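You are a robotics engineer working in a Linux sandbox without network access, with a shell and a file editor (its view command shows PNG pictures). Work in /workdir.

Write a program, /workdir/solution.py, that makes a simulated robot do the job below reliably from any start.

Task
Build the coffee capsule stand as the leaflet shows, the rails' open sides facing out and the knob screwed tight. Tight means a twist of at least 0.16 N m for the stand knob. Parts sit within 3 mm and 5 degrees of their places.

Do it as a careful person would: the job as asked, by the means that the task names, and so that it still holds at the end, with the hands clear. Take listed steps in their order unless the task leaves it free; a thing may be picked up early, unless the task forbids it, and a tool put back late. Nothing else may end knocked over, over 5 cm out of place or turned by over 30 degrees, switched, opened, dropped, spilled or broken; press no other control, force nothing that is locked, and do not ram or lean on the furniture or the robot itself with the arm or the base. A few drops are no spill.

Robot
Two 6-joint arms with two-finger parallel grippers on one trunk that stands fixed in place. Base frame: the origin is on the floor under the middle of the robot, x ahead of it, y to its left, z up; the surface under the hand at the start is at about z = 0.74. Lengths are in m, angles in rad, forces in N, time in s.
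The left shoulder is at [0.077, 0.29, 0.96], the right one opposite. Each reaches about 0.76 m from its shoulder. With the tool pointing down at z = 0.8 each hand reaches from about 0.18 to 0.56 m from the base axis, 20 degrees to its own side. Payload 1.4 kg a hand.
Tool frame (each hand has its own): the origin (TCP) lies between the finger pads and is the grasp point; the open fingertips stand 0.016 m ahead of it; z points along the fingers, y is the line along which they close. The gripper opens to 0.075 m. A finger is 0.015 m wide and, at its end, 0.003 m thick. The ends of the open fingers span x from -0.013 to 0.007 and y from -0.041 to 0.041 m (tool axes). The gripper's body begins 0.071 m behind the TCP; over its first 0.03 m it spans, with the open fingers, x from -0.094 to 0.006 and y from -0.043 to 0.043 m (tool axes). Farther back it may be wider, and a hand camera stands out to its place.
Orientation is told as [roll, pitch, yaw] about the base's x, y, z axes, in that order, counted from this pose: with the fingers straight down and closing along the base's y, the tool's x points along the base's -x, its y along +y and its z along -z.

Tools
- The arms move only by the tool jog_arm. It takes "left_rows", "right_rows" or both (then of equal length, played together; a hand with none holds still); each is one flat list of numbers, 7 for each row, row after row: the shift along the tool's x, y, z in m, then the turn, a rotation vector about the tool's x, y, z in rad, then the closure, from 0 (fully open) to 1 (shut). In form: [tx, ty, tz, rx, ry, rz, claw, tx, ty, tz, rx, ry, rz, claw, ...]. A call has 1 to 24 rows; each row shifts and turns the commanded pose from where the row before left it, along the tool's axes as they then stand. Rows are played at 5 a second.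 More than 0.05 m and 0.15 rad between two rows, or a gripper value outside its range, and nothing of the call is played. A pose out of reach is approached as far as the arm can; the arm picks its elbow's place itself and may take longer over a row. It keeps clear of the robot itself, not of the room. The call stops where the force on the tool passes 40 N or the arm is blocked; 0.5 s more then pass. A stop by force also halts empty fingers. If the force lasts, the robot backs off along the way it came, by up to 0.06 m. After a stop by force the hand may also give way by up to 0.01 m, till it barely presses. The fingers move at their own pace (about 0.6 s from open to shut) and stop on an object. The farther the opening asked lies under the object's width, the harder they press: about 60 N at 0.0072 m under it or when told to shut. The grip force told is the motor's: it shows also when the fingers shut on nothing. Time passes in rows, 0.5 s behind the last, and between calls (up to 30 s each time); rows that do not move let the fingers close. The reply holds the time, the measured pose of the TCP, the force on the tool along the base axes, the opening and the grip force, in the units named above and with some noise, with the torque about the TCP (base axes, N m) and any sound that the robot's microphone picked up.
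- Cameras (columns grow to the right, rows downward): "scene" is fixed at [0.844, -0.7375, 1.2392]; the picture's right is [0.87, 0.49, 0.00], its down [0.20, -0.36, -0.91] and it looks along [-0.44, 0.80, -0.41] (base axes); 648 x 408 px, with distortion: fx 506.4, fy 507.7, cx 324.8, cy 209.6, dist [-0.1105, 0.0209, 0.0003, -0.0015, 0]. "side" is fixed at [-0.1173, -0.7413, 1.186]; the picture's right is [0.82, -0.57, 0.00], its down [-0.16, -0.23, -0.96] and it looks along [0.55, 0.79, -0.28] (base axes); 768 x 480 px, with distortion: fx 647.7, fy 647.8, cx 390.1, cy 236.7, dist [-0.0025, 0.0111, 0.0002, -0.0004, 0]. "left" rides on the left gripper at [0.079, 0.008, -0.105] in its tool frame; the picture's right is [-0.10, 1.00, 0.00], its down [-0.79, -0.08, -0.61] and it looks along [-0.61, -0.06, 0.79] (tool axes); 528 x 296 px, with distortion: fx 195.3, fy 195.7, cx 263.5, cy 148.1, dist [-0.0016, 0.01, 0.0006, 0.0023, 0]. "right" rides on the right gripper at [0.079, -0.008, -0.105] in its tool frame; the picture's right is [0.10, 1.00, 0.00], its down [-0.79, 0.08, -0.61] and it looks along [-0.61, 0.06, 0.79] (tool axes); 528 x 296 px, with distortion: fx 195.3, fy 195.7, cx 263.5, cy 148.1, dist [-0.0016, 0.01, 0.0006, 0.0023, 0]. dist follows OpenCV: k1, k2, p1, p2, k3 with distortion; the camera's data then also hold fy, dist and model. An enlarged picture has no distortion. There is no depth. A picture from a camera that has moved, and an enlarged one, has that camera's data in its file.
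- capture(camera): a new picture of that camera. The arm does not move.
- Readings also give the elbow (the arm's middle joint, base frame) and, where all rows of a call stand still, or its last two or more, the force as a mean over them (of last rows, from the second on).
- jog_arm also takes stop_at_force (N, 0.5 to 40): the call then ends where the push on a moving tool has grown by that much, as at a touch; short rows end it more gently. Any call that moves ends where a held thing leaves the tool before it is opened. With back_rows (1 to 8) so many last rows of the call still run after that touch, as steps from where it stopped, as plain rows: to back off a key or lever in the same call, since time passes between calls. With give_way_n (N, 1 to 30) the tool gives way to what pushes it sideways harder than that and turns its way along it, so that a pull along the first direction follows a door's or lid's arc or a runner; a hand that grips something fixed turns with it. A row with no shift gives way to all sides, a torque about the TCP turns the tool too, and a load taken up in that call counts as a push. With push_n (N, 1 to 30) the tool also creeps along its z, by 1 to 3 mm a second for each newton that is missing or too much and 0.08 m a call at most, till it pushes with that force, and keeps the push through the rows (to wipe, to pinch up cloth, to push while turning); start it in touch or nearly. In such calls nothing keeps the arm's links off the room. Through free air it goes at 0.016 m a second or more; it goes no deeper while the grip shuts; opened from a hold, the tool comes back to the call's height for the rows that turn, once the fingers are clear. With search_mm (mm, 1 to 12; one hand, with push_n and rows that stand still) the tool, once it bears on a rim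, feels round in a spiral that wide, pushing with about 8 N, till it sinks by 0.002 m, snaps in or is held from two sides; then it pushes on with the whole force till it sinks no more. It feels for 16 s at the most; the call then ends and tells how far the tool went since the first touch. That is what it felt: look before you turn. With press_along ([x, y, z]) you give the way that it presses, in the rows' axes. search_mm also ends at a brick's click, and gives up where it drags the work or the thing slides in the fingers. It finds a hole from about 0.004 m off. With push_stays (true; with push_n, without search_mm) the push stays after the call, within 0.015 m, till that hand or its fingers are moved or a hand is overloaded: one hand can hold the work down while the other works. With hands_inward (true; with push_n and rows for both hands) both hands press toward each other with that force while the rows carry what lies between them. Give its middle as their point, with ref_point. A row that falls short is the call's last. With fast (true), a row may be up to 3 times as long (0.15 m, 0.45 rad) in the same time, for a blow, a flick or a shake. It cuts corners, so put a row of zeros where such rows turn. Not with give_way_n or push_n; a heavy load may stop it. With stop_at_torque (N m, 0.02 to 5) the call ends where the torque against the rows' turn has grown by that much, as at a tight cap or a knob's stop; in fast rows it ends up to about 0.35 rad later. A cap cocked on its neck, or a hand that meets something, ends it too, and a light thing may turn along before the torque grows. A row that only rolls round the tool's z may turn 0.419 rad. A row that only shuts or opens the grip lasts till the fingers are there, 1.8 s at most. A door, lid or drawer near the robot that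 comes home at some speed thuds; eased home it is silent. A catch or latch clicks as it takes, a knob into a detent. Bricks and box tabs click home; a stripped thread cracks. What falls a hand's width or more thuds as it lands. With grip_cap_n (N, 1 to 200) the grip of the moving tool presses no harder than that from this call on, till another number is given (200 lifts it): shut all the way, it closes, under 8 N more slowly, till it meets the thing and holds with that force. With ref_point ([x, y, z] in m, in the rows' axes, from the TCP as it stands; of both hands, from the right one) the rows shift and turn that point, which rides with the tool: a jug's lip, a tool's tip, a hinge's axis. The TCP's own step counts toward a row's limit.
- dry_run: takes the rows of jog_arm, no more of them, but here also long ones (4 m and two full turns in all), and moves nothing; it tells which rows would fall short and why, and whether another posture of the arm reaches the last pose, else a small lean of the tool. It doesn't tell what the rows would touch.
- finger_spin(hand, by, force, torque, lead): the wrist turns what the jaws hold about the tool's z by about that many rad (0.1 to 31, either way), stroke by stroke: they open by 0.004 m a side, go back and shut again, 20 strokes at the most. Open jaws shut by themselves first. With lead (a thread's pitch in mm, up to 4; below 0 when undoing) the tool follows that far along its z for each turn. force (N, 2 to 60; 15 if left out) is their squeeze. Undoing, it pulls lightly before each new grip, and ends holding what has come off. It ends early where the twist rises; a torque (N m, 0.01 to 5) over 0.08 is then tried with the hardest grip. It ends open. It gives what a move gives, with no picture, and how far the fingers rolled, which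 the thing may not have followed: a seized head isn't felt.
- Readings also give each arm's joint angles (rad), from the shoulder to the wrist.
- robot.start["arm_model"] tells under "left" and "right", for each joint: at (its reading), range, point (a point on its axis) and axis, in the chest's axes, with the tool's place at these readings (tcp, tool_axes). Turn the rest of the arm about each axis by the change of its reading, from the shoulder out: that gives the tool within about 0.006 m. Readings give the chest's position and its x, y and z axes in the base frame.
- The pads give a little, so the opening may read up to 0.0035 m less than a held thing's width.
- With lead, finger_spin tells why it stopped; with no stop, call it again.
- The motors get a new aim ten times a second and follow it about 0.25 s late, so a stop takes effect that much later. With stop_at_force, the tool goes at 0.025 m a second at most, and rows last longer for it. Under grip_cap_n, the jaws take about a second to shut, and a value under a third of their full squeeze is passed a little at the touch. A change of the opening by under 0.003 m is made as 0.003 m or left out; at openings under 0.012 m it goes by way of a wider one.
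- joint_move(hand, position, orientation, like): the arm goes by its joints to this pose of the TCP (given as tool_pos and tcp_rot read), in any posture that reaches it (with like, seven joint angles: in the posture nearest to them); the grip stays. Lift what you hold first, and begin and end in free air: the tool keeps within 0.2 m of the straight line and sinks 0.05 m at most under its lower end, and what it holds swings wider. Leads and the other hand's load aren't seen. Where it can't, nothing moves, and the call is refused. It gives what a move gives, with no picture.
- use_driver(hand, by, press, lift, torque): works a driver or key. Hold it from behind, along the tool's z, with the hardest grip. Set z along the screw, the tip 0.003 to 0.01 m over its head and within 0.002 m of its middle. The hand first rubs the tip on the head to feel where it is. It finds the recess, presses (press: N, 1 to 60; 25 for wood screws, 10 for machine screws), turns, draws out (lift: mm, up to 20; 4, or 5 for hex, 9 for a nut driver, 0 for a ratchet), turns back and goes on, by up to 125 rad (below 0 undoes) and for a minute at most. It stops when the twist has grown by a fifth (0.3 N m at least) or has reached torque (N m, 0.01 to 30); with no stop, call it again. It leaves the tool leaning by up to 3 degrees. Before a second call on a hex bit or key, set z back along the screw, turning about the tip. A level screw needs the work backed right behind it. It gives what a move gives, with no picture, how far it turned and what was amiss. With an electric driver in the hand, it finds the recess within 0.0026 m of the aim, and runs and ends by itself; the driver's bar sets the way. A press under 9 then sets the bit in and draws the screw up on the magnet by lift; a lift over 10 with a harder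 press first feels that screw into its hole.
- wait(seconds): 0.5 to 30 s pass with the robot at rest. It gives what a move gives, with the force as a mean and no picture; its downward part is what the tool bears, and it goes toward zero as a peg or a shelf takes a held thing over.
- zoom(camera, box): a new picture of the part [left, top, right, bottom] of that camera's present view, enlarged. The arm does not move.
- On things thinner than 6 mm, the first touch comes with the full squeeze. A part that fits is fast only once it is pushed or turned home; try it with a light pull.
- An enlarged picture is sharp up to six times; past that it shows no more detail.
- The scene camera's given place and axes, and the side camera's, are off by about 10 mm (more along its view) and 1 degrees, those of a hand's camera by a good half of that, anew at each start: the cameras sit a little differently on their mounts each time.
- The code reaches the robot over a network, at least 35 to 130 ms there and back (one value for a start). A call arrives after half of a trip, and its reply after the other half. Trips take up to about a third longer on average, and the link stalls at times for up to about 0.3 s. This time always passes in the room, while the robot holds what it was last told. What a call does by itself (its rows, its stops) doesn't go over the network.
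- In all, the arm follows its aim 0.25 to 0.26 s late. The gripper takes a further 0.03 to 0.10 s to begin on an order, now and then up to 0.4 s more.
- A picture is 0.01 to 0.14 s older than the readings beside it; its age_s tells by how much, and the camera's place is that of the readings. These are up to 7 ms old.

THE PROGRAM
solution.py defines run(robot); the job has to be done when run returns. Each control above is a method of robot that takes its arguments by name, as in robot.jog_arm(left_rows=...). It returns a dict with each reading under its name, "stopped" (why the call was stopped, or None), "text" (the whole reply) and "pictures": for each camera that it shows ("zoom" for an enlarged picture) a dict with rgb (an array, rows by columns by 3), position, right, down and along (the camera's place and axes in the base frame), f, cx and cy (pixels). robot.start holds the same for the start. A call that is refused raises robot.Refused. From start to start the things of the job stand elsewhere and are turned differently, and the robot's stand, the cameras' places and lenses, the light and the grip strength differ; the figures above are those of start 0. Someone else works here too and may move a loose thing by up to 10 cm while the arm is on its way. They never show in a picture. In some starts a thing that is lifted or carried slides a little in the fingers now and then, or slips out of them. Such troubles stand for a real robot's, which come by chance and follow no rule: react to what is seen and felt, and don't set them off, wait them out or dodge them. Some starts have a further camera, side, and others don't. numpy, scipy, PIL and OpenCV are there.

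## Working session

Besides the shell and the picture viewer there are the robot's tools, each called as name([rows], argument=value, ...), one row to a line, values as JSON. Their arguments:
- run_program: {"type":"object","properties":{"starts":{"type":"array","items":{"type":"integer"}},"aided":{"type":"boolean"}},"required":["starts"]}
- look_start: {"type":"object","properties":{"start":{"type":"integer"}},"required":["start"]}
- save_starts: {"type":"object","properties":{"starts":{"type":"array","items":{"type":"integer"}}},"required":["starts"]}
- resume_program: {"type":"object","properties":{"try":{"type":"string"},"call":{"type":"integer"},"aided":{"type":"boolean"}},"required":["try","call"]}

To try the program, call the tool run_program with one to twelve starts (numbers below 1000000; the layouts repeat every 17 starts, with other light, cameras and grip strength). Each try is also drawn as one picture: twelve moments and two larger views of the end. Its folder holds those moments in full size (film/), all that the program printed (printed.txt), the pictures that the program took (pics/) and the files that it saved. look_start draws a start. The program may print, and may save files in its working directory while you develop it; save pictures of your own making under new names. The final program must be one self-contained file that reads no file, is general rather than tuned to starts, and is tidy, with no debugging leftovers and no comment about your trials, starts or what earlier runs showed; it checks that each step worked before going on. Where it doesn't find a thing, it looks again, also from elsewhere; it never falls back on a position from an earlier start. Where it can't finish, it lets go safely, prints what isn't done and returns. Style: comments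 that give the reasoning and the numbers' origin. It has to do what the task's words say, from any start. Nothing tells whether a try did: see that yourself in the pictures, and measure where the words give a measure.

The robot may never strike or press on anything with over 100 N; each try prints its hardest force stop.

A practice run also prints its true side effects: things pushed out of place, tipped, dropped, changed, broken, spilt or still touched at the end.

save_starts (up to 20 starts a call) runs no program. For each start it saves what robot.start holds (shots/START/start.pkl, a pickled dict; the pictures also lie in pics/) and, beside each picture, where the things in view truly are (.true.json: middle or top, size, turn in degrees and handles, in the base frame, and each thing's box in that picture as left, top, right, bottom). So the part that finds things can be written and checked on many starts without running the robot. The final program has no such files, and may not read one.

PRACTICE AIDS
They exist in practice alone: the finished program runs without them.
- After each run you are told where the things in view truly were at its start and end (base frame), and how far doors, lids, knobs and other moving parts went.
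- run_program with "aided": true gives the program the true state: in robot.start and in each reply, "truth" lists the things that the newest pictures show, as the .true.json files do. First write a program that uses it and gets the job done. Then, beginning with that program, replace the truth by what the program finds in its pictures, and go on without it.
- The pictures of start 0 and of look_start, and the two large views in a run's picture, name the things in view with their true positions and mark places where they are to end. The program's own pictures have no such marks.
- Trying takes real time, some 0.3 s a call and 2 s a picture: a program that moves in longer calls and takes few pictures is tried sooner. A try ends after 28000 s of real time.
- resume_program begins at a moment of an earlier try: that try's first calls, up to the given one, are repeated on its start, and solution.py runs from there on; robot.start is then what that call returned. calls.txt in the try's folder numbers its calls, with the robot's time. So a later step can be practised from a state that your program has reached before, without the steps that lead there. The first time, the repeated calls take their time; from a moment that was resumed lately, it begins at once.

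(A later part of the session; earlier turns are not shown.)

```bash
cd /workdir; cat dev/d_arm.py
```

```text
# ---------------------------------------------------------------------------
# One arm: its reach, the error of its readings, and its motions
# ---------------------------------------------------------------------------

class Trouble(Exception):
    """A step did not work out."""


class Hopeless(Exception):
    """Trying again would not help."""


FINGERS_DOWN = np.diag([-1.0, 1.0, -1.0])
WIDE_OPEN = 75                      # mm
PAD = np.array([0, 0, 11 * MM])     # where the fingers bear: 5 mm short of their ends


def attitude(heading, lean):
    """Jaws level, the fingers leaning from straight down toward heading."""
    return rot([0, 0, heading]) @ rot([0, -lean, 0]) @ FINGERS_DOWN


def heading_of(T):
    return bearing_of(T[:3, 1]) - np.pi / 2


def lean_of(T):
    return np.arctan2(T[:3, 2] @ level(heading_of(T)), -T[2, 2])


def steps(A, B, shift, turn):
    """Poses on the straight way from A (left out) to B, at most shift and turn apart."""
    d = offset(A, B)
    n = int(max(norm(d[:3]) / shift, norm(d[3:]) / turn)) + 1
    return [nudged(A, d * i / n) for i in range(1, n + 1)]


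def camera_pose(picture):
    u, _, vt = np.linalg.svd(np.array([picture["right"], picture["down"], picture["along"]]).T)
    return frame(picture["position"], u @ vt)


class Linkage:
    """The arm in closed form: a turret, three parallel hinges, a side hinge and a roll."""

    STIFFNESS = np.array([80, 80, 80, 10, 10, 10])      # N m a rad, from the sag under a known load

    def __init__(self, model, chest):
        used = [0, 1, 3, 4, 5, 6]       # the model's third joint is a dummy
        point, axis = np.array(model["point"])[used] + chest, np.array(model["axis"])[used]
        at, self.ranges = np.array(model["at"])[used], np.array(model["range"])[used]
        wrist = point[4] + axis[4] * ((point[5] - point[4]) @ axis[4])
        tool = frame(np.add(model["tcp"], chest), np.array(model["tool_axes"]).T)
        self.wrist = apply(inv(tool), wrist)
        self.base = np.r_[point[0, :2], point[1, 2]]
        self.stand_off = norm(point[1] - self.base)
        self.upper, self.fore, self.palm = norm(np.array([point[2], point[3], wrist]) - point[1:4])
        self.zero = 0
        self.zero = at - self.solve(tool)[0]
        # The side hinge's and the roll's ranges are even about their middles: no sign is needed.
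        self.zero[[0, 4, 5]] = 0, self.ranges[4].mean(), 0

    def solve(self, T):
        """Joint angles, the length (m) that the arm has to spare, and the joints' points and axes."""
        wrist, x, z = apply(T, self.wrist), T[:3, 0], T[:3, 2]
        turret = bearing_of(wrist - self.base)
        out, across = level(turret), level(turret + np.pi / 2)
        palm = np.arctan2(z @ out, z[2]) % (2 * np.pi)
        side_axis = np.cos(palm) * out - np.sin(palm) * UP
        shoulder = self.base + self.stand_off * out
        hinge = wrist - self.palm * (np.sin(palm) * out + np.cos(palm) * UP)
        ahead, above = (hinge - shoulder) @ out, hinge[2] - shoulder[2]
        span, a, b = np.hypot(ahead, above), self.upper, self.fore
        bend = np.arccos(np.clip((span ** 2 - a * a - b * b) / (2 * a * b), -1, 1))
        upper = np.arctan2(ahead, above) - np.arctan2(b * np.sin(bend), a + b * np.cos(bend))
        elbow = shoulder + a * (np.sin(upper) * out + np.cos(upper) * UP)
        angles = np.array([turret, upper, bend, palm - upper - bend, np.arcsin(z @ across),
                           np.arctan2(-side_axis @ T[:3, 1], side_axis @ x)]) + self.zero
        return (angles, a + b - span, np.array([self.base, shoulder, elbow, hinge, wrist, wrist]),
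                np.array([UP, across, across, across, side_axis, z]))

    def slack(self, T):
        """How far (m) the pose is inside the arm's reach; a joint's spare turn counts at 0.2 m."""
        angles, spare, _, _ = self.solve(T)
        turn = min((angles - self.ranges[:, 0]).min(), (self.ranges[:, 1] - angles).min())
        return min(spare, 0.2 * turn)

    def pressing(self, T, push, twist=0.0):
        """The aim for which fingers that are held at T push straight down (N) and twist (N m).

        An aim straight under T would not do: the soft wrist would push as hard outward as down.
        """
        _, _, points, axes = self.solve(T)
        torques = (axes * (np.cross(apply(T, PAD) - points, -push * UP) + twist * UP)).sum(1)
        for point, turn in zip(points[::-1], (axes * (torques / self.STIFFNESS)[:, None])[::-1]):
            T = frame(point, rot(turn)) @ frame(-point) @ T
        return T


class ReadingError:
    """Where the tool truly is, given where it is read: a Gaussian process over sightings.

    The error is mostly that of joints whose zero is off, the wrist's by the most. Smooth
    terms in posture and in time take up the rest (sag, play).
    """

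    JOINTS = np.array([0.7, 0.8, 1.0, 2.5, 2.0, 2.5]) * DEG
    TOOL = np.array([1.5 * MM, 1 * MM, 3 * MM] + [0.6 * DEG] * 3)
    BASE = np.array([8 * MM] * 3 + [0.2 * DEG] * 3)
    REST = np.array([0.7 * MM] * 3 + [0.2 * DEG] * 3)

    def __init__(self, linkage):
        self.linkage = linkage
        self.features, self.angles, self.errors = np.zeros((0, 18)), np.zeros((0, 6)), np.zeros(0)
        self.inverse = np.zeros((0, 0))
        # The place is true to some millimetres amid the work, however the joints are off.
        self.usual = 0
        self.usual = np.diag([1, 1, 1, 0, 0, 0]) @ self._joint_effects(
            frame([0.38, linkage.base[1] / 3, 0.9], FINGERS_DOWN))[1]

    def _joint_effects(self, T):
        angles, _, points, axes = self.linkage.solve(T)
        return angles, np.vstack([np.cross(axes, T[:3, 3] - points).T, axes.T]) - self.usual

    def _describe(self, T):
        angles, effects = self._joint_effects(T)
        return angles, np.c_[effects * self.JOINTS, np.kron(np.eye(2), T[:3, :3]) * self.TOOL,
                             np.diag(self.BASE)]

    def _kernel(self, angles, features, index):
        apart = norm(angles[:, None] - self.angles)
        since = np.abs(index[:, None] - np.arange(len(self.angles)))
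        likeness = np.exp(-(apart / 0.6) ** 2) + 0.4 * np.exp(-apart / 0.3 - since / 3)
        return features @ self.features.T + np.kron(likeness, np.diag(self.REST ** 2))

    def learn(self, read, true):
        angles, features = self._describe(read)
        self.angles = np.vstack([self.angles, angles])[-60:]
        self.features = np.vstack([self.features, features])[-360:]
        self.errors = np.r_[self.errors, offset(read, true)][-360:]
        n = len(self.angles)
        noise = np.diag(np.tile((0.3 * self.REST) ** 2, n))
        self.inverse = np.linalg.inv(self._kernel(self.angles, self.features, np.arange(n)) + noise)

    def at(self, read):
        """The step from the read pose to the true one, and its standard deviations."""
        angles, features = self._describe(read)
        k = self._kernel(angles[None], features, np.array([len(self.angles) - 1]))
        gain = k @ self.inverse
        variance = (features ** 2).sum(1) + 1.8 * self.REST ** 2 - (gain * k).sum(1)
        return gain @ self.errors, np.sqrt(variance)


class Arm:
    """All poses that an Arm takes and gives are true ones, unless they are called read or aim."""

    def __init__(self, robot, side):
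        self.robot, self.side, self.reply = robot, side, robot.start
        self.sign = 1 if side == "left" else -1
        self.linkage = Linkage(robot.start["arm_model"][side], np.array(robot.start["chest position"]))
        self.error = ReadingError(self.linkage)
        self.aim, self.gap, self.load = self.read, WIDE_OPEN, None
        self.lens = robot.start["pictures"][side]
        self.hand = Body(side + " hand", hand_shape(WIDE_OPEN), self.read, skin=1 * MM)
        self.wrist = Body(side + " wrist", wrist_shape(), frame(), self.hand)
        self.told_mount = inv(self.read) @ camera_pose(self.lens)
        self.camera = Body(side + " camera", None, self.told_mount, self.hand)
        self.mat_colour = None

    def value(self, name):
        return np.array(self.reply[f"{self.side}_{name}"])

    @property
    def read(self):
        turn = Rotation.from_euler("xyz", self.value("tcp_rot")).as_matrix()
        return frame(self.value("tool_pos"), turn @ FINGERS_DOWN)

    @property
    def pose(self):
        return self.hand.local

    @property
    def opening(self):
        return float(self.value("grip_width")) / MM

    @property
    def holding(self):
        """The opening reads up to 3.5 mm under the width of what is held."""
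        return self.load is not None and -4.5 < self.opening - self.load.width < 2.5

    @property
    def lead(self):
        """From the tool to its aim. Each mm beyond the friction's 3 presses with about 0.3 N."""
        return offset(self.read, self.aim)

    def toward(self, place):
        return bearing_of(place - self.linkage.base)

    def reading_for(self, T):
        read = nudged(T, -self.error.at(T)[0])
        return nudged(T, -self.error.at(read)[0])

    def slack(self, T):
        return self.linkage.slack(nudged(T, -self.error.at(T)[0]))

    def play(self, aims, **options):
        for first in range(0, len(aims), 24):
            way, rows = [self.aim, *aims[first:first + 24]], []
            for step in (inv(A) @ B for A, B in itertools.pairwise(way)):
                rows += [*step[:3, 3], *rotvec(step[:3, :3]), 1 - self.gap / WIDE_OPEN]
            try:
                self.reply = self.robot.jog_arm(**{self.side + "_rows": [float(v) for v in rows]}, **options)
            except self.robot.Refused as refusal:
                raise Trouble(f"the {self.side} arm refused: {refusal}") from refusal
            self.aim = self.read if self.reply["stopped"] else way[-1]
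            self.hand.local = nudged(self.read, self.error.at(self.read)[0])
            self.hand.shape = hand_shape(round(self.opening))
            if self.reply["stopped"]:
                raise Trouble(f"the {self.side} arm stopped: {self.reply['stopped']}")

    def move(self, *poses, speed=0.18, rest=1, **options):
        """Straight through the poses, at speed (m/s); rest is the number of still rows at the end."""
        aims, last = [], nudged(self.aim, self.error.at(self.aim)[0])
        for pose in poses:
            aims += [self.reading_for(T) for T in steps(last, pose, speed / 5, 0.135)]
            last = pose
        self.play(aims + aims[-1:] * rest, **options)

    def shift(self, step, rest=0):
        """Nudges the aim, which keeps whatever lead it has over the joints' friction."""
        aims = steps(self.aim, nudged(self.aim, np.r_[step, 0, 0, 0][:6]), 0.01, 0.06)
        self.play(aims + aims[-1:] * rest)

    def settle(self, T, point=(0, 0, 0), across=0.7 * MM, height=1.5 * MM):
        """Friction leaves the tool short of its aim: add what is missing till it is at T.

        The joints stick and slip by about 1 mm, so the limits, which hold for the given
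        point of the tool, are eased try by try.
        """
        for ease in np.linspace(1, 2, 12):
            miss, off = offset(self.pose, T), apply(T, point) - apply(self.pose, point)
            if max(norm(off[:2]) / across, abs(off[2]) / height, norm(miss[3:]) / (0.8 * DEG)) < ease:
                return
            self.shift(0.8 * miss)

    def wriggle(self, aim, radius):
        """Draws a star about an aim at which the load just touches, while the push grows to 2 N."""
        star = [nudged(aim, np.r_[radius * np.sin(k * np.pi / 3) * level(k * np.pi / 17),
                                  0, 0, 4 * radius * np.sin(k * np.pi / 8)]) for k in range(1, 49)]
        self.play([self.linkage.pressing(T, push) for T, push in zip(star, np.linspace(0, 2, 48))])

    def relax(self):
        """Takes back the aim's lead, so that the hand neither presses nor springs off."""
        self.shift(offset(self.aim, self.read))

    def grip(self, gap, force=200):
        """Sets the opening (mm); shut on a thing, the fingers press with force (N) at most."""
        if gap != self.gap or gap == 0:
            self.gap = gap
            self.play([self.aim] * 2, grip_cap_n=force)

    def picture(self, points=None):
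        """The whole view, or one enlarged about the points as far as it stays sharp (6 times)."""
        size = np.array(self.lens["rgb"].shape[1::-1], float)
        middle, part = size / 2, 1.0
        if points is not None:
            c = apply(inv(self.camera.pose), points)
            pixels = [self.lens["cx"], self.lens["cy"]] + self.lens["f"] * c[:, :2] / np.maximum(c[:, 2:], 0.01)
            low, high = np.clip(pixels.min(0) - 7, 0, size), np.clip(pixels.max(0) + 7, 0, size)
            part = np.clip(((high - low) / size).max(), 1 / 6, 1)
            middle = np.clip((low + high) / 2, part * size / 2, size - part * size / 2)
        box = np.clip([middle - part * size / 2, middle + part * size / 2], 0, size)
        reply = self.robot.zoom(camera=self.side, box=[float(v) for v in box.ravel()])
        return View(reply["pictures"]["zoom"], self.camera)
```

```bash
cd /workdir; cat dev/e_bench.py
```

```text
# ---------------------------------------------------------------------------
# The bench: where everything is, and ways between it all
# ---------------------------------------------------------------------------

TABLE_Z = 0.74                  # from the task
BOARD_Z = TABLE_Z + 12 * MM
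ROD_TOP = 186.3 * MM            # over the board, as are the seats
RING_SEAT, BLACK_SEAT, CREAM_SEAT = 16 * MM, 25 * MM, 150.8 * MM
KNOB_START, KNOB_SEAT = 183.5 * MM, 177.1 * MM     # where its thread catches, and where it ends
PLATE = 10.8 * MM               # a disc's thickness
RAIL_HALF = 57.5 * MM           # from a rail's middle to its shoulders
TAB = 10.1 * MM                 # the length of a rail's tab
SLOT_RADIUS = 40 * MM


def spread(across, height, tilt, yaw):
    """Standard deviations of a pose, from mm and degrees."""
    return np.array([across * MM, across * MM, height * MM, tilt * DEG, tilt * DEG, yaw * DEG])


def room_shape():
    """From the rod: the board, the table, both walls and the space that the leaflet may take."""
    s = Shape()
    s.block(oblong(-190, 130, -350, 350), -50, 0)
    s.block(oblong(-240, 600, -700, 700), -80, -12)
    s.block(oblong(-600, 600, 580, 900), -80, 900)
    s.block(oblong(-600, 600, -900, -560), -80, 900)
    s.solid([(x, y, z) for x, z in ((185, -12), (350, 260), (600, 260), (600, -12)) for y in (-400, 400)])
    return s


def trunk_shape():
    """In the base frame: the beam that carries the arms."""
    s = Shape()
    s.block(oblong(-200, 180, -430, 430), 700, 885)
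    return s


def turned(tilt, step, period=360):
    """Attitudes that are tipped by tilt about the part's y, one for each step of yaw (degrees)."""
    return [rot([0, 0, yaw * DEG]) @ rot([0, tilt * DEG, 0]) for yaw in np.arange(0, period, step)]


class Part(Body):
    """A part of the kit; its pose is None while it is lost.

    rests are the attitudes that it can lie in, the usual one first. The fingers take it
    at grip (mm, in its own frame), where it is width mm wide.
    """

    def __init__(self, name, shape, rests, width=None, grip=(0, 0, 0)):
        super().__init__(name, shape)
        self.rests, self.width, self.grip = rests, width, np.array(grip) * MM
        self.bottom = shape.cloud[:, 2].min() * UP
        self.last_pose = self.seat = None

    @property
    def outline(self):
        return apply(self.pose, self.shape.cloud)

    def lose(self):
        if self.known:
            self.last_pose = self.pose
        self.local = self.parent = self.seat = None


class Bench:
    def __init__(self, robot):
        self.left, self.right = self.arms = Arm(robot, "left"), Arm(robot, "right")
        self.busy = self.right      # the arm that moved last
        # The board's origin is the spot where the foot comes set down on it.
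        self.board = Body("board", mat_shape())
        self.holders = [Body("holder", holder_shape(), frame([x, y, 0]), self.board)
                        for y in (-0.17, -0.27) for x in (-0.08, 0.02)]
        self.room = [Body("room", room_shape(), frame(), self.board), Body("trunk", trunk_shape(), frame())]
        flat = [np.eye(3)]
        self.foot = Part("foot", foot_shape(), flat)
        self.ring = Part("bearing", ring_shape(), flat + turned(20, 45) + turned(40, 30), 32, (0, 0, 7))
        self.knob = Part("knob", knob_shape(), flat + turned(90, 20), 28, (0, 0, 12))
        self.black, self.cream = [Part(colour + " disc", disc_shape(), turned(0, 7.5, 90), 30, (0, 0, 21))
                                  for colour in ("black", "cream")]
        self.rails = [Part("rail", rail_shape(), turned(90, 5, 180) + turned(-90, 5, 180), 52, (-2, 0, 36))
                      for _ in self.holders]
        for rail, holder in zip(self.rails, self.holders):
            rail.parent, rail.local = self.board, raised(holder.local, 12 * MM + RAIL_HALF)
        self.parts = [self.foot, self.ring, self.black, *self.rails, self.cream, self.knob]

    def other(self, arm):
        return self.right if arm is self.left else self.left

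    def things(self):
        return self.holders + [p for p in self.parts if p.known]

    def scene(self, arm):
        """All that can hide something from this arm's camera."""
        return [arm.hand, self.other(arm).hand, self.other(arm).wrist] + self.things()

    # -- looking --

    def find_mount(self, arm):
        """The camera sits some millimetres off its told place; its own fingers show by how much."""
        fingers = Body("fingers", hand_shape(round(arm.opening)), frame(), arm.hand)
        box = [(x, y, z) for x, z in ((0.015, 0.02), (-0.02, -0.025)) for y in (-0.052, 0.052)]
        view = arm.picture(apply(arm.pose, box))
        traces = fit([view], [fingers], [], {arm.camera: (arm.told_mount, spread(5, 5, 0.1, 0.1))},
                     (40, 30, 20, 15, 10, 8, 5, 3, 2, 2))
        return share_met(traces)

    def measure(self, arm, views, parts):
        """Fits the hand to the board in the first view, then all with the parts ({part: spread})."""
        step, doubt = arm.error.at(arm.read)
        arm.hand.local = nudged(arm.read, step)
        hand, loose = {arm.hand: (arm.pose, doubt)}, {p: (p.local, s) for p, s in parts.items()}
        marks, scene = [self.board, *self.holders], self.scene(arm)
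        fit(views[:1], marks, scene, hand, (8, 5, 3, 2))
        for part in filter(parts.__contains__, self.parts):
            # To the camera, a part is as uncertain as all that lies between the two.
            doubts = [s for p, s in parts.items() if part.rides_on(p)]
            if part is not arm.load:
                doubts.append(spread(1.2, 1.2, 0.2, 0.2))
            seek(views, part, scene, norm(np.transpose(doubts)))
        moved = [b for b in self.things() if any(b.rides_on(p) for p in parts)]
        return fit(views, marks + moved, scene, hand | loose, (4, 3, 2, 2))

    def look(self, arm):
        self.measure(arm, [arm.picture()], {})
        arm.error.learn(arm.read, arm.pose)

    # -- moving about --

    def clearance(self, arm, T, ignore=(), gap=None):
        """The least distance from the hand at T, and from what it holds, to anything else."""
        hand = arm.hand.shape if gap is None else hand_shape(gap)
        cloud = [hand.cloud, arm.wrist.shape.cloud]
        if arm.load is not None and arm.load not in ignore:
            cloud.append(apply(arm.load.local, arm.load.shape.cloud))
        cloud, least = apply(T, np.vstack(cloud)), 0.05
        for body in self.room + self.things() + [self.other(arm).hand, self.other(arm).wrist]:
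            if body is not arm.load and body not in ignore:
                pose = body.pose
                near = cloud[norm(cloud - pose[:3, 3]) < body.shape.radius + 0.05]
                if len(near):
                    least = min(least, body.shape.distance(apply(inv(pose), near)).min())
        return least

    def route(self, arm, goal):
        """Waypoints to goal that are in reach and keep 15 mm off things, less near both ends."""
        start = arm.pose
        ends = [(T[:3, 3], self.clearance(arm, T) - 1.5 * MM) for T in (start, goal)]
        least_slack = min(0.008, arm.slack(start) - 0.002, arm.slack(goal) - 0.002)

        def allowed(T):
            margin = min([0.015] + [room + 0.2 * max(0, norm(T[:3, 3] - p) - 0.04) for p, room in ends])
            return arm.slack(T) > least_slack and self.clearance(arm, T) > margin

        def backed_off(T, rise, back, lean):
            heading = heading_of(T)
            return nudged(T, np.r_[rise * UP - back * level(arm.toward(T[:3, 3])),
                                   -lean * level(heading + np.pi / 2)])

        # The shortest way through a small set of poses over and behind both ends; a leg is
        # checked only when the search comes to use it.
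        nodes = [start, goal, self.parking(arm)]
        between = nudged(start, offset(start, goal) / 2)
        anchors = start, between, goal, frame(start[:3, 3], goal[:3, :3]), frame(goal[:3, 3], start[:3, :3])
        for T, rise, back, lean in itertools.product(anchors, (0, 0.04, 0.09, 0.15, 0.22),
                                                     (-0.06, 0, 0.06, 0.14), (0, 0.3)):
            if rise or back:
                nodes.append(backed_off(T, rise, back, lean))
        places = np.array([T[:3, 3] for T in nodes])
        to_goal = norm(places - places[1])
        queue, done = [(0.0, 0.0, [0])], set()
        while queue:
            _, length, way = heapq.heappop(queue)
            i = way[-1]
            if i in done:
                continue
            if i > 1 and not allowed(nodes[i]):
                done.add(i)
            elif i == 0 or all(allowed(T) for T in steps(nodes[way[-2]], nodes[i], 0.012, 0.08)):
                if i == 1:
                    return [nodes[k] for k in way[1:]]
                done.add(i)
                for k in set(range(len(nodes))) - done:
                    longer = length + norm(places[k] - places[i]) + 0.02
                    heapq.heappush(queue, (longer + to_goal[k], longer, way + [k]))
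        raise Trouble(f"no clear way for the {arm.side} arm")

    def travel(self, arm, goal):
        self.park(self.other(arm))
        self.busy = arm
        arm.move(*self.route(arm, goal))

    def parking(self, arm):
        """Out of the other arm's way, and off the wall on its own side."""
        y = np.clip(self.board.place[1] + arm.sign * 0.4, -0.42, 0.42)
        return frame([0.3, y, 1.0], attitude(0, 15 * DEG))

    def park(self, arm):
        if norm(offset(arm.pose, self.parking(arm))[:3]) > 0.02:
            arm.move(*self.route(arm, self.parking(arm)))
```

```bash
cd /workdir; cat dev/f_find.py dev/g_hands.py
```

```text
# ---------------------------------------------------------------------------
# Finding the board and the parts
# ---------------------------------------------------------------------------

def grid(xs, ys, z=0.0):
    return np.array([(x, y, z) for x in xs for y in ys])


CELL = 0.06         # within such a square a part looks about the same everywhere
WITHIN_CELL = grid(*[np.arange(-CELL / 2, CELL / 2, 2.5 * MM)] * 2)
CELLS = grid(np.arange(-0.22, 0.21, CELL), np.arange(-0.48, 0.49, CELL))    # the table about the board
UPRIGHT_BONUS = 0.06    # a tipped pose has to fit this much better than an upright one


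class Finder(Bench):
    def mat_rim(self, arm, view):
        """Pixels on the outline of the mat's green."""
        logs = np.log(cv2.GaussianBlur(view.rgb.astype(np.float32), (0, 0), 1) + 4)
        red, green, blue = np.moveaxis(logs, 2, 0)
        # Ratios of the colours hardly change with the light. The greener half of what lies
        # amid the expected board is taken as the mat's own colour in this camera.
        hue = np.dstack([green - red, green - blue, 0.12 * green])
        points = self.board.place + grid(np.linspace(-0.13, 0.07, 12), np.linspace(-0.2, 0.2, 20))
        pixels = view.project(points)
        pixels = pixels[view.inside(pixels) & ~view.hidden(points, [arm.hand])]
        pixels = pixels[np.argsort(sample(hue, pixels)[:, 0])[len(pixels) // 2:]]
        arm.mat_colour = np.median(sample(view.rgb, pixels), axis=0)
        mat = np.uint8(norm(hue - np.median(sample(hue, pixels), axis=0)) < 0.11)
        mat = cv2.morphologyEx(mat, cv2.MORPH_OPEN, np.ones((3, 3)))
        # Things on the mat bite into its outline; its own edges lie on the convex hull.
        rim = [np.zeros((0, 2))]
        for contour in cv2.findContours(mat, cv2.RETR_EXTERNAL, cv2.CHAIN_APPROX_NONE)[0]:
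            if cv2.contourArea(contour) > 400:
                sides, pixels = ConvexHull(contour[:, 0]).equations, contour[::3, 0]
                rim.append(pixels[(pixels @ sides[:, :2].T + sides[:, 2]).max(1) > -2])
        rim = np.vstack(rim)
        return rim[view.inside(rim, 8) & (sample(view.uncovered([arm.hand]), rim) > 0)]

    def first_fix(self, arm, view, doubt):
        """Places the hand against the board, which may be off by doubt (m). Tells if it worked."""
        rays, read = view.rays(self.mat_rim(arm, view)), arm.read
        limits = np.array([doubt, doubt, 0.01, 0.1, 0.1, 0.1])

        def misses(step, scale):
            camera = nudged(read, step) @ arm.camera.local
            ways = rays @ camera[:3, :3].T
            on_board = camera[:3, 3] + ways * (BOARD_Z - camera[2, 3]) / np.minimum(ways[:, 2:], -0.05)
            beyond = ((on_board - self.board.place)[:, [0, 0, 1, 1]] - np.multiply(MAT, MM)) * [-1, 1, -1, 1]
            miss = (beyond.max(1) + 2 * MM) / scale     # the rim's pixels lie just inside the mat
            return np.r_[miss / np.hypot(1, miss), step / limits]

        fixes = []
        for start in doubt * grid((-0.4, 0, 0.4), (-0.7, 0, 0.7)):
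            step = np.r_[start, 0, 0, 0]
            for scale in (0.04, 0.015, 0.005):
                result = least_squares(misses, step, args=(scale,), x_scale=[0.01] * 3 + [0.05] * 3)
                step = result.x
            fixes.append(result)
        arm.hand.local = nudged(read, min(fixes, key=lambda r: r.cost).x)
        traces = fit([view], [self.board, *self.holders, *self.rails], self.scene(arm),
                     {arm.hand: (read, limits)}, (6, 4, 3, 3, 2, 2))
        return share_met(traces, self.board) > 0.6 and share_met(traces) > 0.6

    def find_board(self):
        """From over the table's near edge each camera takes in the whole board.

        The left arm's readings settle where the board is; all else is measured against the board.
        """
        self.board.local = frame([0.46, 0, BOARD_Z])     # amid the arms' reach, till it is seen
        for arm in self.arms:
            arm.move(frame([0.28, arm.sign * 0.26, 1.01], attitude(0, 5 * DEG)))
        for arm, doubt in zip(self.arms, (0.12, 0.02)):
            for x, y in ((0.26, 0.1), (0.23, 0.04), (0.3, 0.15), (0.27, 0.22), (0.33, 0.05)):
                arm.move(frame([x, arm.sign * y, 1.0], FINGERS_DOWN))
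                self.find_mount(arm)
                if self.first_fix(arm, arm.picture(), doubt):
                    break
            else:
                raise Trouble(f"the {arm.side} camera does not find the work board")
            if arm is self.left:
                back = frame(arm.read[:3, 3] - arm.hand.place)
                back[2, 3] = 0
                self.board.local, arm.hand.local = back @ self.board.local, back @ arm.pose
            arm.error.learn(arm.read, arm.pose)
            # Two more sightings with the wrist turned tell the joints' errors apart.
            for x, y, heading, lean in ((0.3, 0.17, 20, 10), (0.34, 0.28, 45, 20)):
                arm.move(frame([x, arm.sign * y, 1.0], attitude(-arm.sign * heading * DEG, lean * DEG)))
                self.look(arm)

    def ground(self, places):
        x, y, _ = (places - self.board.place).T / MM
        return np.where((MAT[0] - 6 < x) & (x < MAT[1] + 6) & (abs(y) < MAT[3] + 6), BOARD_Z, TABLE_Z)

    def hunches(self, view, maps, part, lift):
        """The likeliest spots for the part, the best first, each as a list of poses."""
        scored, middles = [], self.board.place + CELLS
        for middle in middles[view.inside(view.project(middles), -5)]:
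            shifts = np.zeros((len(WITHIN_CELL), 4, 4))
            shifts[:, :3, 3] = WITHIN_CELL + np.outer(self.ground(middle + WITHIN_CELL) - BOARD_Z, UP)
            for R in part.rests:
                ghost = Body(part.name, part.shape, frame(middle + (lift - (part.shape.cloud @ R[2]).min()) * UP, R))
                poses = ghost.pose + shifts
                support = Trace(view, ghost, [ghost], 3).support(maps, poses) + UPRIGHT_BONUS * (R[2, 2] > 0.99)
                scored.append((support.max(), poses[support.argmax()]))
        spots = []
        for support, pose in sorted(scored, key=lambda s: -s[0])[:200]:
            if support > 0.3:
                same = [s for s in spots if norm(s[0][:2, 3] - pose[:2, 3]) < 0.025]
                same[0].append(pose) if same else spots.append([pose])
        return spots

    def confirm(self, arm, part, poses):
        """Tries the poses on an enlarged picture and keeps the best, if its edges are well met."""
        view, best, most = arm.picture(apply(poses[0], part.shape.cloud)), None, 0.8
        scene = [part, *self.scene(arm)]
        for pose in poses:
            part.put(pose)
            level_rest = tilt_of(pose) < 5 * DEG
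            doubt = spread(4, 2, 1.5 if level_rest else 8, 8)
            for _ in range(2):
                seek([view], part, scene, doubt)
                traces = fit([view], [part], scene, {part: (pose, doubt)}, (5, 3, 2, 2))
            merit = share_met(traces) + UPRIGHT_BONUS * level_rest
            self.note(view, part, traces, merit)
            if merit > most and len(traces[0].points) > 0.55 * len(Trace(view, part, [part]).points):
                # The two discs are of one shape; the black one is darker than the mat.
                plate = view.project(apply(part.pose, [[x * MM, y * MM, PLATE] for x, y in polygon(52)]))
                light = np.percentile(sample(view.rgb, plate)[:, 1], 70) > 1.15 * arm.mat_colour[1]
                if part is not (self.black if light else self.cream):
                    best, most = part.pose, merit
        part.local = best
        if part.known:
            # Distance is what a picture tells worst: what nearly touches the ground lies on it.
            sight_line, hover = part.place - arm.camera.place, (part.outline[:, 2] - self.ground(part.outline)).min()
            if abs(hover) < 5 * MM:
                part.put(frame(-hover * sight_line / sight_line[2]) @ best)
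        return part.known

    def note(self, *a): pass

    def viewpoints(self, points):
        """(arm, pose, how well it shows each point) for poses high over the board."""
        for arm, x, y, turn, lean in itertools.product(self.arms, (0.25, 0.33, 0.41), np.arange(-0.3, 0.31, 0.1),
                                                       (-50, 0, 50), (3, 15)):
            place = np.array([x, np.clip(self.board.place[1] + y, -0.4, 0.4), 0.99])
            T = frame(place, attitude(arm.toward(place) + turn * DEG, lean * DEG))
            if arm.sign * y > -0.15 and arm.slack(T) > 0.012:
                view = View(arm.lens, Body("camera", None, T @ arm.camera.local))
                scene = [Body("hand", arm.hand.shape, T, skin=8 * MM), *self.things()]
                seen = view.inside(view.project(points), 25) & ~view.hidden(points, scene)
                yield arm, T, seen * np.minimum(1, 0.4 / norm(points - view.camera.place)) ** 3

    def search(self, part, arm, expected=(), height=0.0):
        """Looks from one place after another, each time for most of what is not yet seen."""
        points = self.board.place + CELLS + 0.015 * UP
        unseen = np.where(self.ground(points) == BOARD_Z, 1.0, 0.2)
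        if part.last_pose is not None:
            unseen += 10 * np.exp(-(norm(points[:, :2] - part.last_pose[:2, 3]) / 0.1) ** 2)
            expected = [*expected, part.last_pose]
        options = None
        # Later rounds allow for a part that has come to lie on a disc or on the foot.
        for lift in [height] * 5 + [12 * MM, 36 * MM, height] * 3:
            view = arm.picture()
            maps = view.edge_maps([arm.hand, self.other(arm).hand, self.other(arm).wrist],
                                  [Trace(view, b, self.scene(arm), 2) for b in (self.board, *self.things())])
            if any(self.confirm(arm, part, [T]) for T in expected if view.inside(view.project(T[:3, 3]), 10)):
                return
            if any(self.confirm(arm, part, poses[:6]) for poses in self.hunches(view, maps, part, lift)[:4]):
                return
            options = options or list(self.viewpoints(points))
            arm, T, seen = options.pop(np.argmax([seen @ unseen for _, _, seen in options]))
            unseen *= 1 - 0.85 * seen
            arm.grip(WIDE_OPEN)
            self.travel(arm, T)
            self.look(arm)
        raise Hopeless(f"the {part.name} is nowhere to be seen")


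# ---------------------------------------------------------------------------
# Taking parts, carrying them and putting them down
# ---------------------------------------------------------------------------

FIRM_GRIP, RAIL_GRIP = 45, 30       # N; the rails' walls are thin
TAKE_GAP, LEAVE_GAP = 16, 8         # mm by which the open jaws are wider than the part
LEANS = np.array([0, 10, 20, 25, 30, 35, 40, 45, 50, 60, 70, 80, 90]) * DEG
BEST_LEAN = 35 * DEG                # gives reach, and lets the rod pass far between the fingers
# Between flat pads a part can slide along them, and pivot about the line of the jaws.
IN_HAND = np.array([2.5 * MM, 0.7 * MM, 2.5 * MM, 1.5 * DEG, 6 * DEG, 1.5 * DEG])


def hold_on(part, heading, lean):
    """The tool's pose in the part's frame."""
    R = attitude(heading, lean)
    return frame(part.grip - R @ PAD, R)


class Hands(Finder):
    # -- planning --

    def strain(self, arm, T):
        """How awkward a pose is: near the end of reach, or with the wrist turned or bent far."""
        slack = arm.slack(T)
        if slack < 0.012:
            return np.inf
        return (0.01 / slack + wrap(heading_of(T) - arm.toward(T[:3, 3])) ** 2 / 4
                + (lean_of(T) - BEST_LEAN) ** 2 + 4 * T[2, 1] ** 2)

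    def off_the_ground(self, T, gap):
        """T, or up to 3 mm higher, so that the fingertips stay twice the arm's jitter off the board."""
        room = self.room[0]
        lowest = room.shape.distance(apply(inv(room.pose) @ T, hand_shape(gap).cloud)).min()
        return raised(T, np.clip(2 * MM - lowest, 0, 3 * MM))

    def plan(self, part, start, goals, rise, also=()):
        """(arm, hold, goal) to take the part from start to rise over one of the goals, or None.

        also lists further poses of the part that the same hold has to reach.
        """
        options, gap = [], part.width + TAKE_GAP
        headings = np.arange(0, 360, 180 if part in self.rails else 15) * DEG
        for arm, heading, lean in itertools.product(self.arms, headings, LEANS):
            hold = hold_on(part, heading, lean)
            if (start @ hold)[2, 2] < -0.5:
                strain = sum(self.strain(arm, T @ hold) for T in (raised(start, 0.04), *also))
                for goal in goals if strain < np.inf else ():
                    over = raised(goal.pose, rise) @ hold
                    if abs(wrap(heading_of(over) - arm.toward(over[:3, 3]))) < 2:
                        options.append((strain + self.strain(arm, over), arm, hold, goal))
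        for strain, arm, hold, goal in sorted(options, key=lambda option: option[0]):
            if strain == np.inf:
                break
            pick = self.off_the_ground(start @ hold, gap)
            away = [part, self.other(arm).hand, self.other(arm).wrist]
            # Both ends are tested 4 mm up, so that only the room to the sides counts.
            if (arm.slack(pick) > 0.008 and self.clearance(arm, raised(pick, 4 * MM), away, gap) > 4 * MM
                    and self.clearance(arm, raised(goal.pose @ hold, 4 * MM), away, part.width + LEAVE_GAP) > 3 * MM):
                return arm, inv(start) @ pick, goal
        return None

    def free_spots(self, part):
        """Lists of goals at which the part can be stood upright, the handiest first."""
        others = [b for b in self.things() if b is not part]
        if part in self.rails:
            return [[Body("spot", None, frame([0, 0, 12 * MM + RAIL_HALF]), holder)] for holder in self.holders
                    if all(norm((b.place - holder.place)[:2]) > 0.03 for b in others if b is not holder)]
        spots = grid(np.arange(-0.12, 0.07, 0.03), np.arange(-0.12, 0.29, 0.03))
        obstacles = np.vstack([apply(b.pose, b.shape.cloud) for b in others]) - self.board.place
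        room = norm(spots[:, None, :2] - obstacles[:, :2]).min(1) - norm(part.shape.cloud[:, :2]).max()
        cost = norm((spots + self.board.place - part.last_pose[:3, 3])[:, :2]) - 3 * np.minimum(room, 0.06)
        return [[Body("spot", None, frame(spots[k], R), self.board) for R in turned(0, 30)]
                for k in np.argsort(cost) if room[k] > 0.015]

    # -- doing --

    def sight(self, arm, part, doubt=IN_HAND, closer=None, others=None, least=0.65):
        """Measures the part anew; other parts ({part: spread}) may have shifted as well.

        The enlarged picture shows the part, or else the points given as closer. At least
        that share of its edges has to be met. A poor fit is taken as the start of a new one,
        since it may have brought other edges into view.
        """
        parts = {**(others or {}), part: doubt}
        bodies = [arm.hand, *parts]
        views = [arm.picture(), arm.picture(part.outline if closer is None else closer)]
        best, traces = [b.local for b in bodies], None
        for _ in range(3):
            tried = self.measure(arm, views, parts)
            if share_met(tried, part) > least:
                best, traces, least = [b.local for b in bodies], tried, share_met(tried, part) + 0.05
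            if least > 0.9:
                break
        for body, local in zip(bodies, best):
            body.local = local
        if traces is None:
            raise Trouble(f"the {part.name} is not where it should be")
        arm.error.learn(arm.read, arm.pose)
        return traces

    def close_on(self, arm, part, force):
        arm.grip(0, force)
        part.put(part.pose, arm.hand)
        part.seat, arm.load = None, part
        self.check_grip(arm)

    def check_grip(self, arm):
        if not arm.holding:
            raise Trouble(f"the {arm.load.name} is not in the fingers")

    def grasp(self, arm, part, hold):
        """The part is looked at twice on the way in, as someone may have moved it meanwhile."""
        arm.grip(part.width + TAKE_GAP)
        self.travel(arm, raised(part.pose @ hold, 0.04))
        tilt = 0.7 if tilt_of(part.pose) < 3 * DEG else 5
        self.sight(arm, part, spread(3, 1, tilt, 4))
        arm.move(raised(part.pose @ hold, 0.02), raised(part.pose @ hold, 7 * MM), speed=0.06)
        self.sight(arm, part, spread(2, 1, tilt, 2))
        arm.settle(part.pose @ hold, across=1 * MM, height=0.8 * MM)
        self.close_on(arm, part, RAIL_GRIP if part in self.rails else FIRM_GRIP)

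    def on_rod(self, part):
        """This near the axis and under the rod's top, a part can only have the rod in its hole."""
        x, y, z = part.place - self.foot.place
        return part not in self.rails and np.hypot(x, y) < 0.012 and z < ROD_TOP

    def lift(self, arm):
        """Straight up, out of a holder or a slot, or off the rod."""
        over_rod = BOARD_Z + ROD_TOP + 0.015 - arm.load.place[2]
        self.rise(arm, over_rod if self.on_rod(arm.load) else min(0.025, over_rod))
        self.check_grip(arm)
        if self.on_rod(arm.load):
            raise Trouble(f"the {arm.load.name} does not come off the rod")

    def carry(self, arm, goal):
        self.lift(arm)
        self.sight(arm, arm.load)
        self.travel(arm, goal @ inv(arm.load.local))
        self.check_grip(arm)

    def lower(self, arm, goal, sag, stride=5 * MM):
        """Takes the load down to goal, or till it bears with about 3 N. Returns the height left.

        sag is the aim's lead in free air. The trim against friction is bounded, or it would
        wind up against the rod and drag the foot.
        """
        trim, bound = np.zeros(6), spread(2, 0, 0.5, 0.5)
        for _ in range(40):
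            miss = offset(arm.pose, goal @ inv(arm.load.local))
            if miss[2] > -1 * MM or arm.lead[2] < sag[2] - 11 * MM:
                break
            step = miss + sag + trim - arm.lead
            step[2] = -np.clip(-miss[2], 3 * MM, stride)
            trim = np.clip(trim + 0.4 * miss, -bound, bound)
            arm.shift(step)
            self.check_grip(arm)
        return arm.load.place[2] - goal[2, 3]

    def looseness(self):
        """How the stand may have shifted: the foot can slide, the discs can turn and rock."""
        discs = {disc: spread(0.1, 0.1, 0.7, 3) for disc in (self.black, self.cream) if disc.seat}
        return {self.foot: spread(0.7, 0.01, 0.01, 0.01)} | discs

    def sight_over(self, arm):
        """Measures the load together with the stand below it."""
        outline = arm.load.outline
        traces = self.sight(arm, arm.load, closer=np.vstack([outline, outline - 0.03 * UP]), others=self.looseness())
        stand = [t for t in traces if t.body.rides_on(self.foot)]
        if sum(len(t.points) for t in stand) > 60 and share_met(stand) < 0.4:
            raise Trouble("the stand is not where it was")

    def insert(self, arm, goal, depth):
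        """Lines the load up over goal, which lies depth under the first touch, and lowers it in.

        Returns the sag, as lower takes it.
        """
        part = arm.load
        for _ in range(3):
            for height in (6 * MM, 3 * MM):
                self.sight_over(arm)
                arm.settle(raised(goal.pose, depth + height) @ inv(part.local), apply(part.local, part.bottom))
            sag = arm.lead
            # The fits leave 0.4 to 0.5 mm, less than the arm's jitter: a part that stands on
            # an edge is stirred under a light push till it drops in.
            for radius in (4.5 * MM, 5.5 * MM, 7 * MM, None):
                if self.lower(arm, raised(goal.pose, -4 * MM), sag) < 5.5 * MM:
                    return sag
                if radius:
                    touch = raised(goal.pose, part.place[2] - goal.place[2]) @ inv(part.local)
                    arm.wriggle(nudged(arm.reading_for(touch), sag), radius)
            arm.move(raised(goal.pose, depth + 0.015) @ inv(part.local), speed=0.03)
        raise Trouble(f"the {part.name} does not go in")

    def let_go(self, arm, gap=LEAVE_GAP):
        part = arm.load
        arm.relax()
        part.put(part.pose)
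        arm.load = None
        arm.grip(part.width + gap)

    def rise(self, arm, height=0.04):
        """Back up the way that the hand came down, as far as the arm allows."""
        ways = [T for T in steps(arm.pose, raised(arm.pose, height), 0.005, 1) if arm.slack(T) > 0.003]
        if ways and height > 0:
            arm.move(ways[-1], speed=0.05)

    def set_down(self, arm, spot):
        part = arm.load
        self.carry(arm, raised(spot.pose, 0.03))
        if part in self.rails:
            self.insert(arm, spot, TAB)
        else:
            self.lower(arm, raised(spot.pose, -0.01), arm.lead)
        self.let_go(arm)
        self.rise(arm)

    def put_aside(self, arm):
        """Stands the load on a free spot; failing that, brings it as low as it goes and opens."""
        part = arm.load
        with contextlib.suppress(Trouble):
            self.sight(arm, part)
        hold, gap = inv(part.local), part.width + LEAVE_GAP
        spots = [spot for spots in self.free_spots(part)[:20]
                 for spot in sorted(spots, key=lambda s: self.strain(arm, s.pose @ hold))[:3]]
        for spot in spots:
            T = spot.pose @ hold
            if (min(arm.slack(T), arm.slack(raised(T, 0.03))) > 0.01
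                    and self.clearance(arm, raised(T, 5 * MM), [part], gap) > 4 * MM):
                with contextlib.suppress(Trouble):
                    self.lift(arm)
                    self.travel(arm, raised(T, 0.03))
                    return self.set_down(arm, spot)
                break
        if arm.holding:
            self.lower(arm, raised(part.pose, -0.25), arm.lead, 0.01)
            self.let_go(arm)
```

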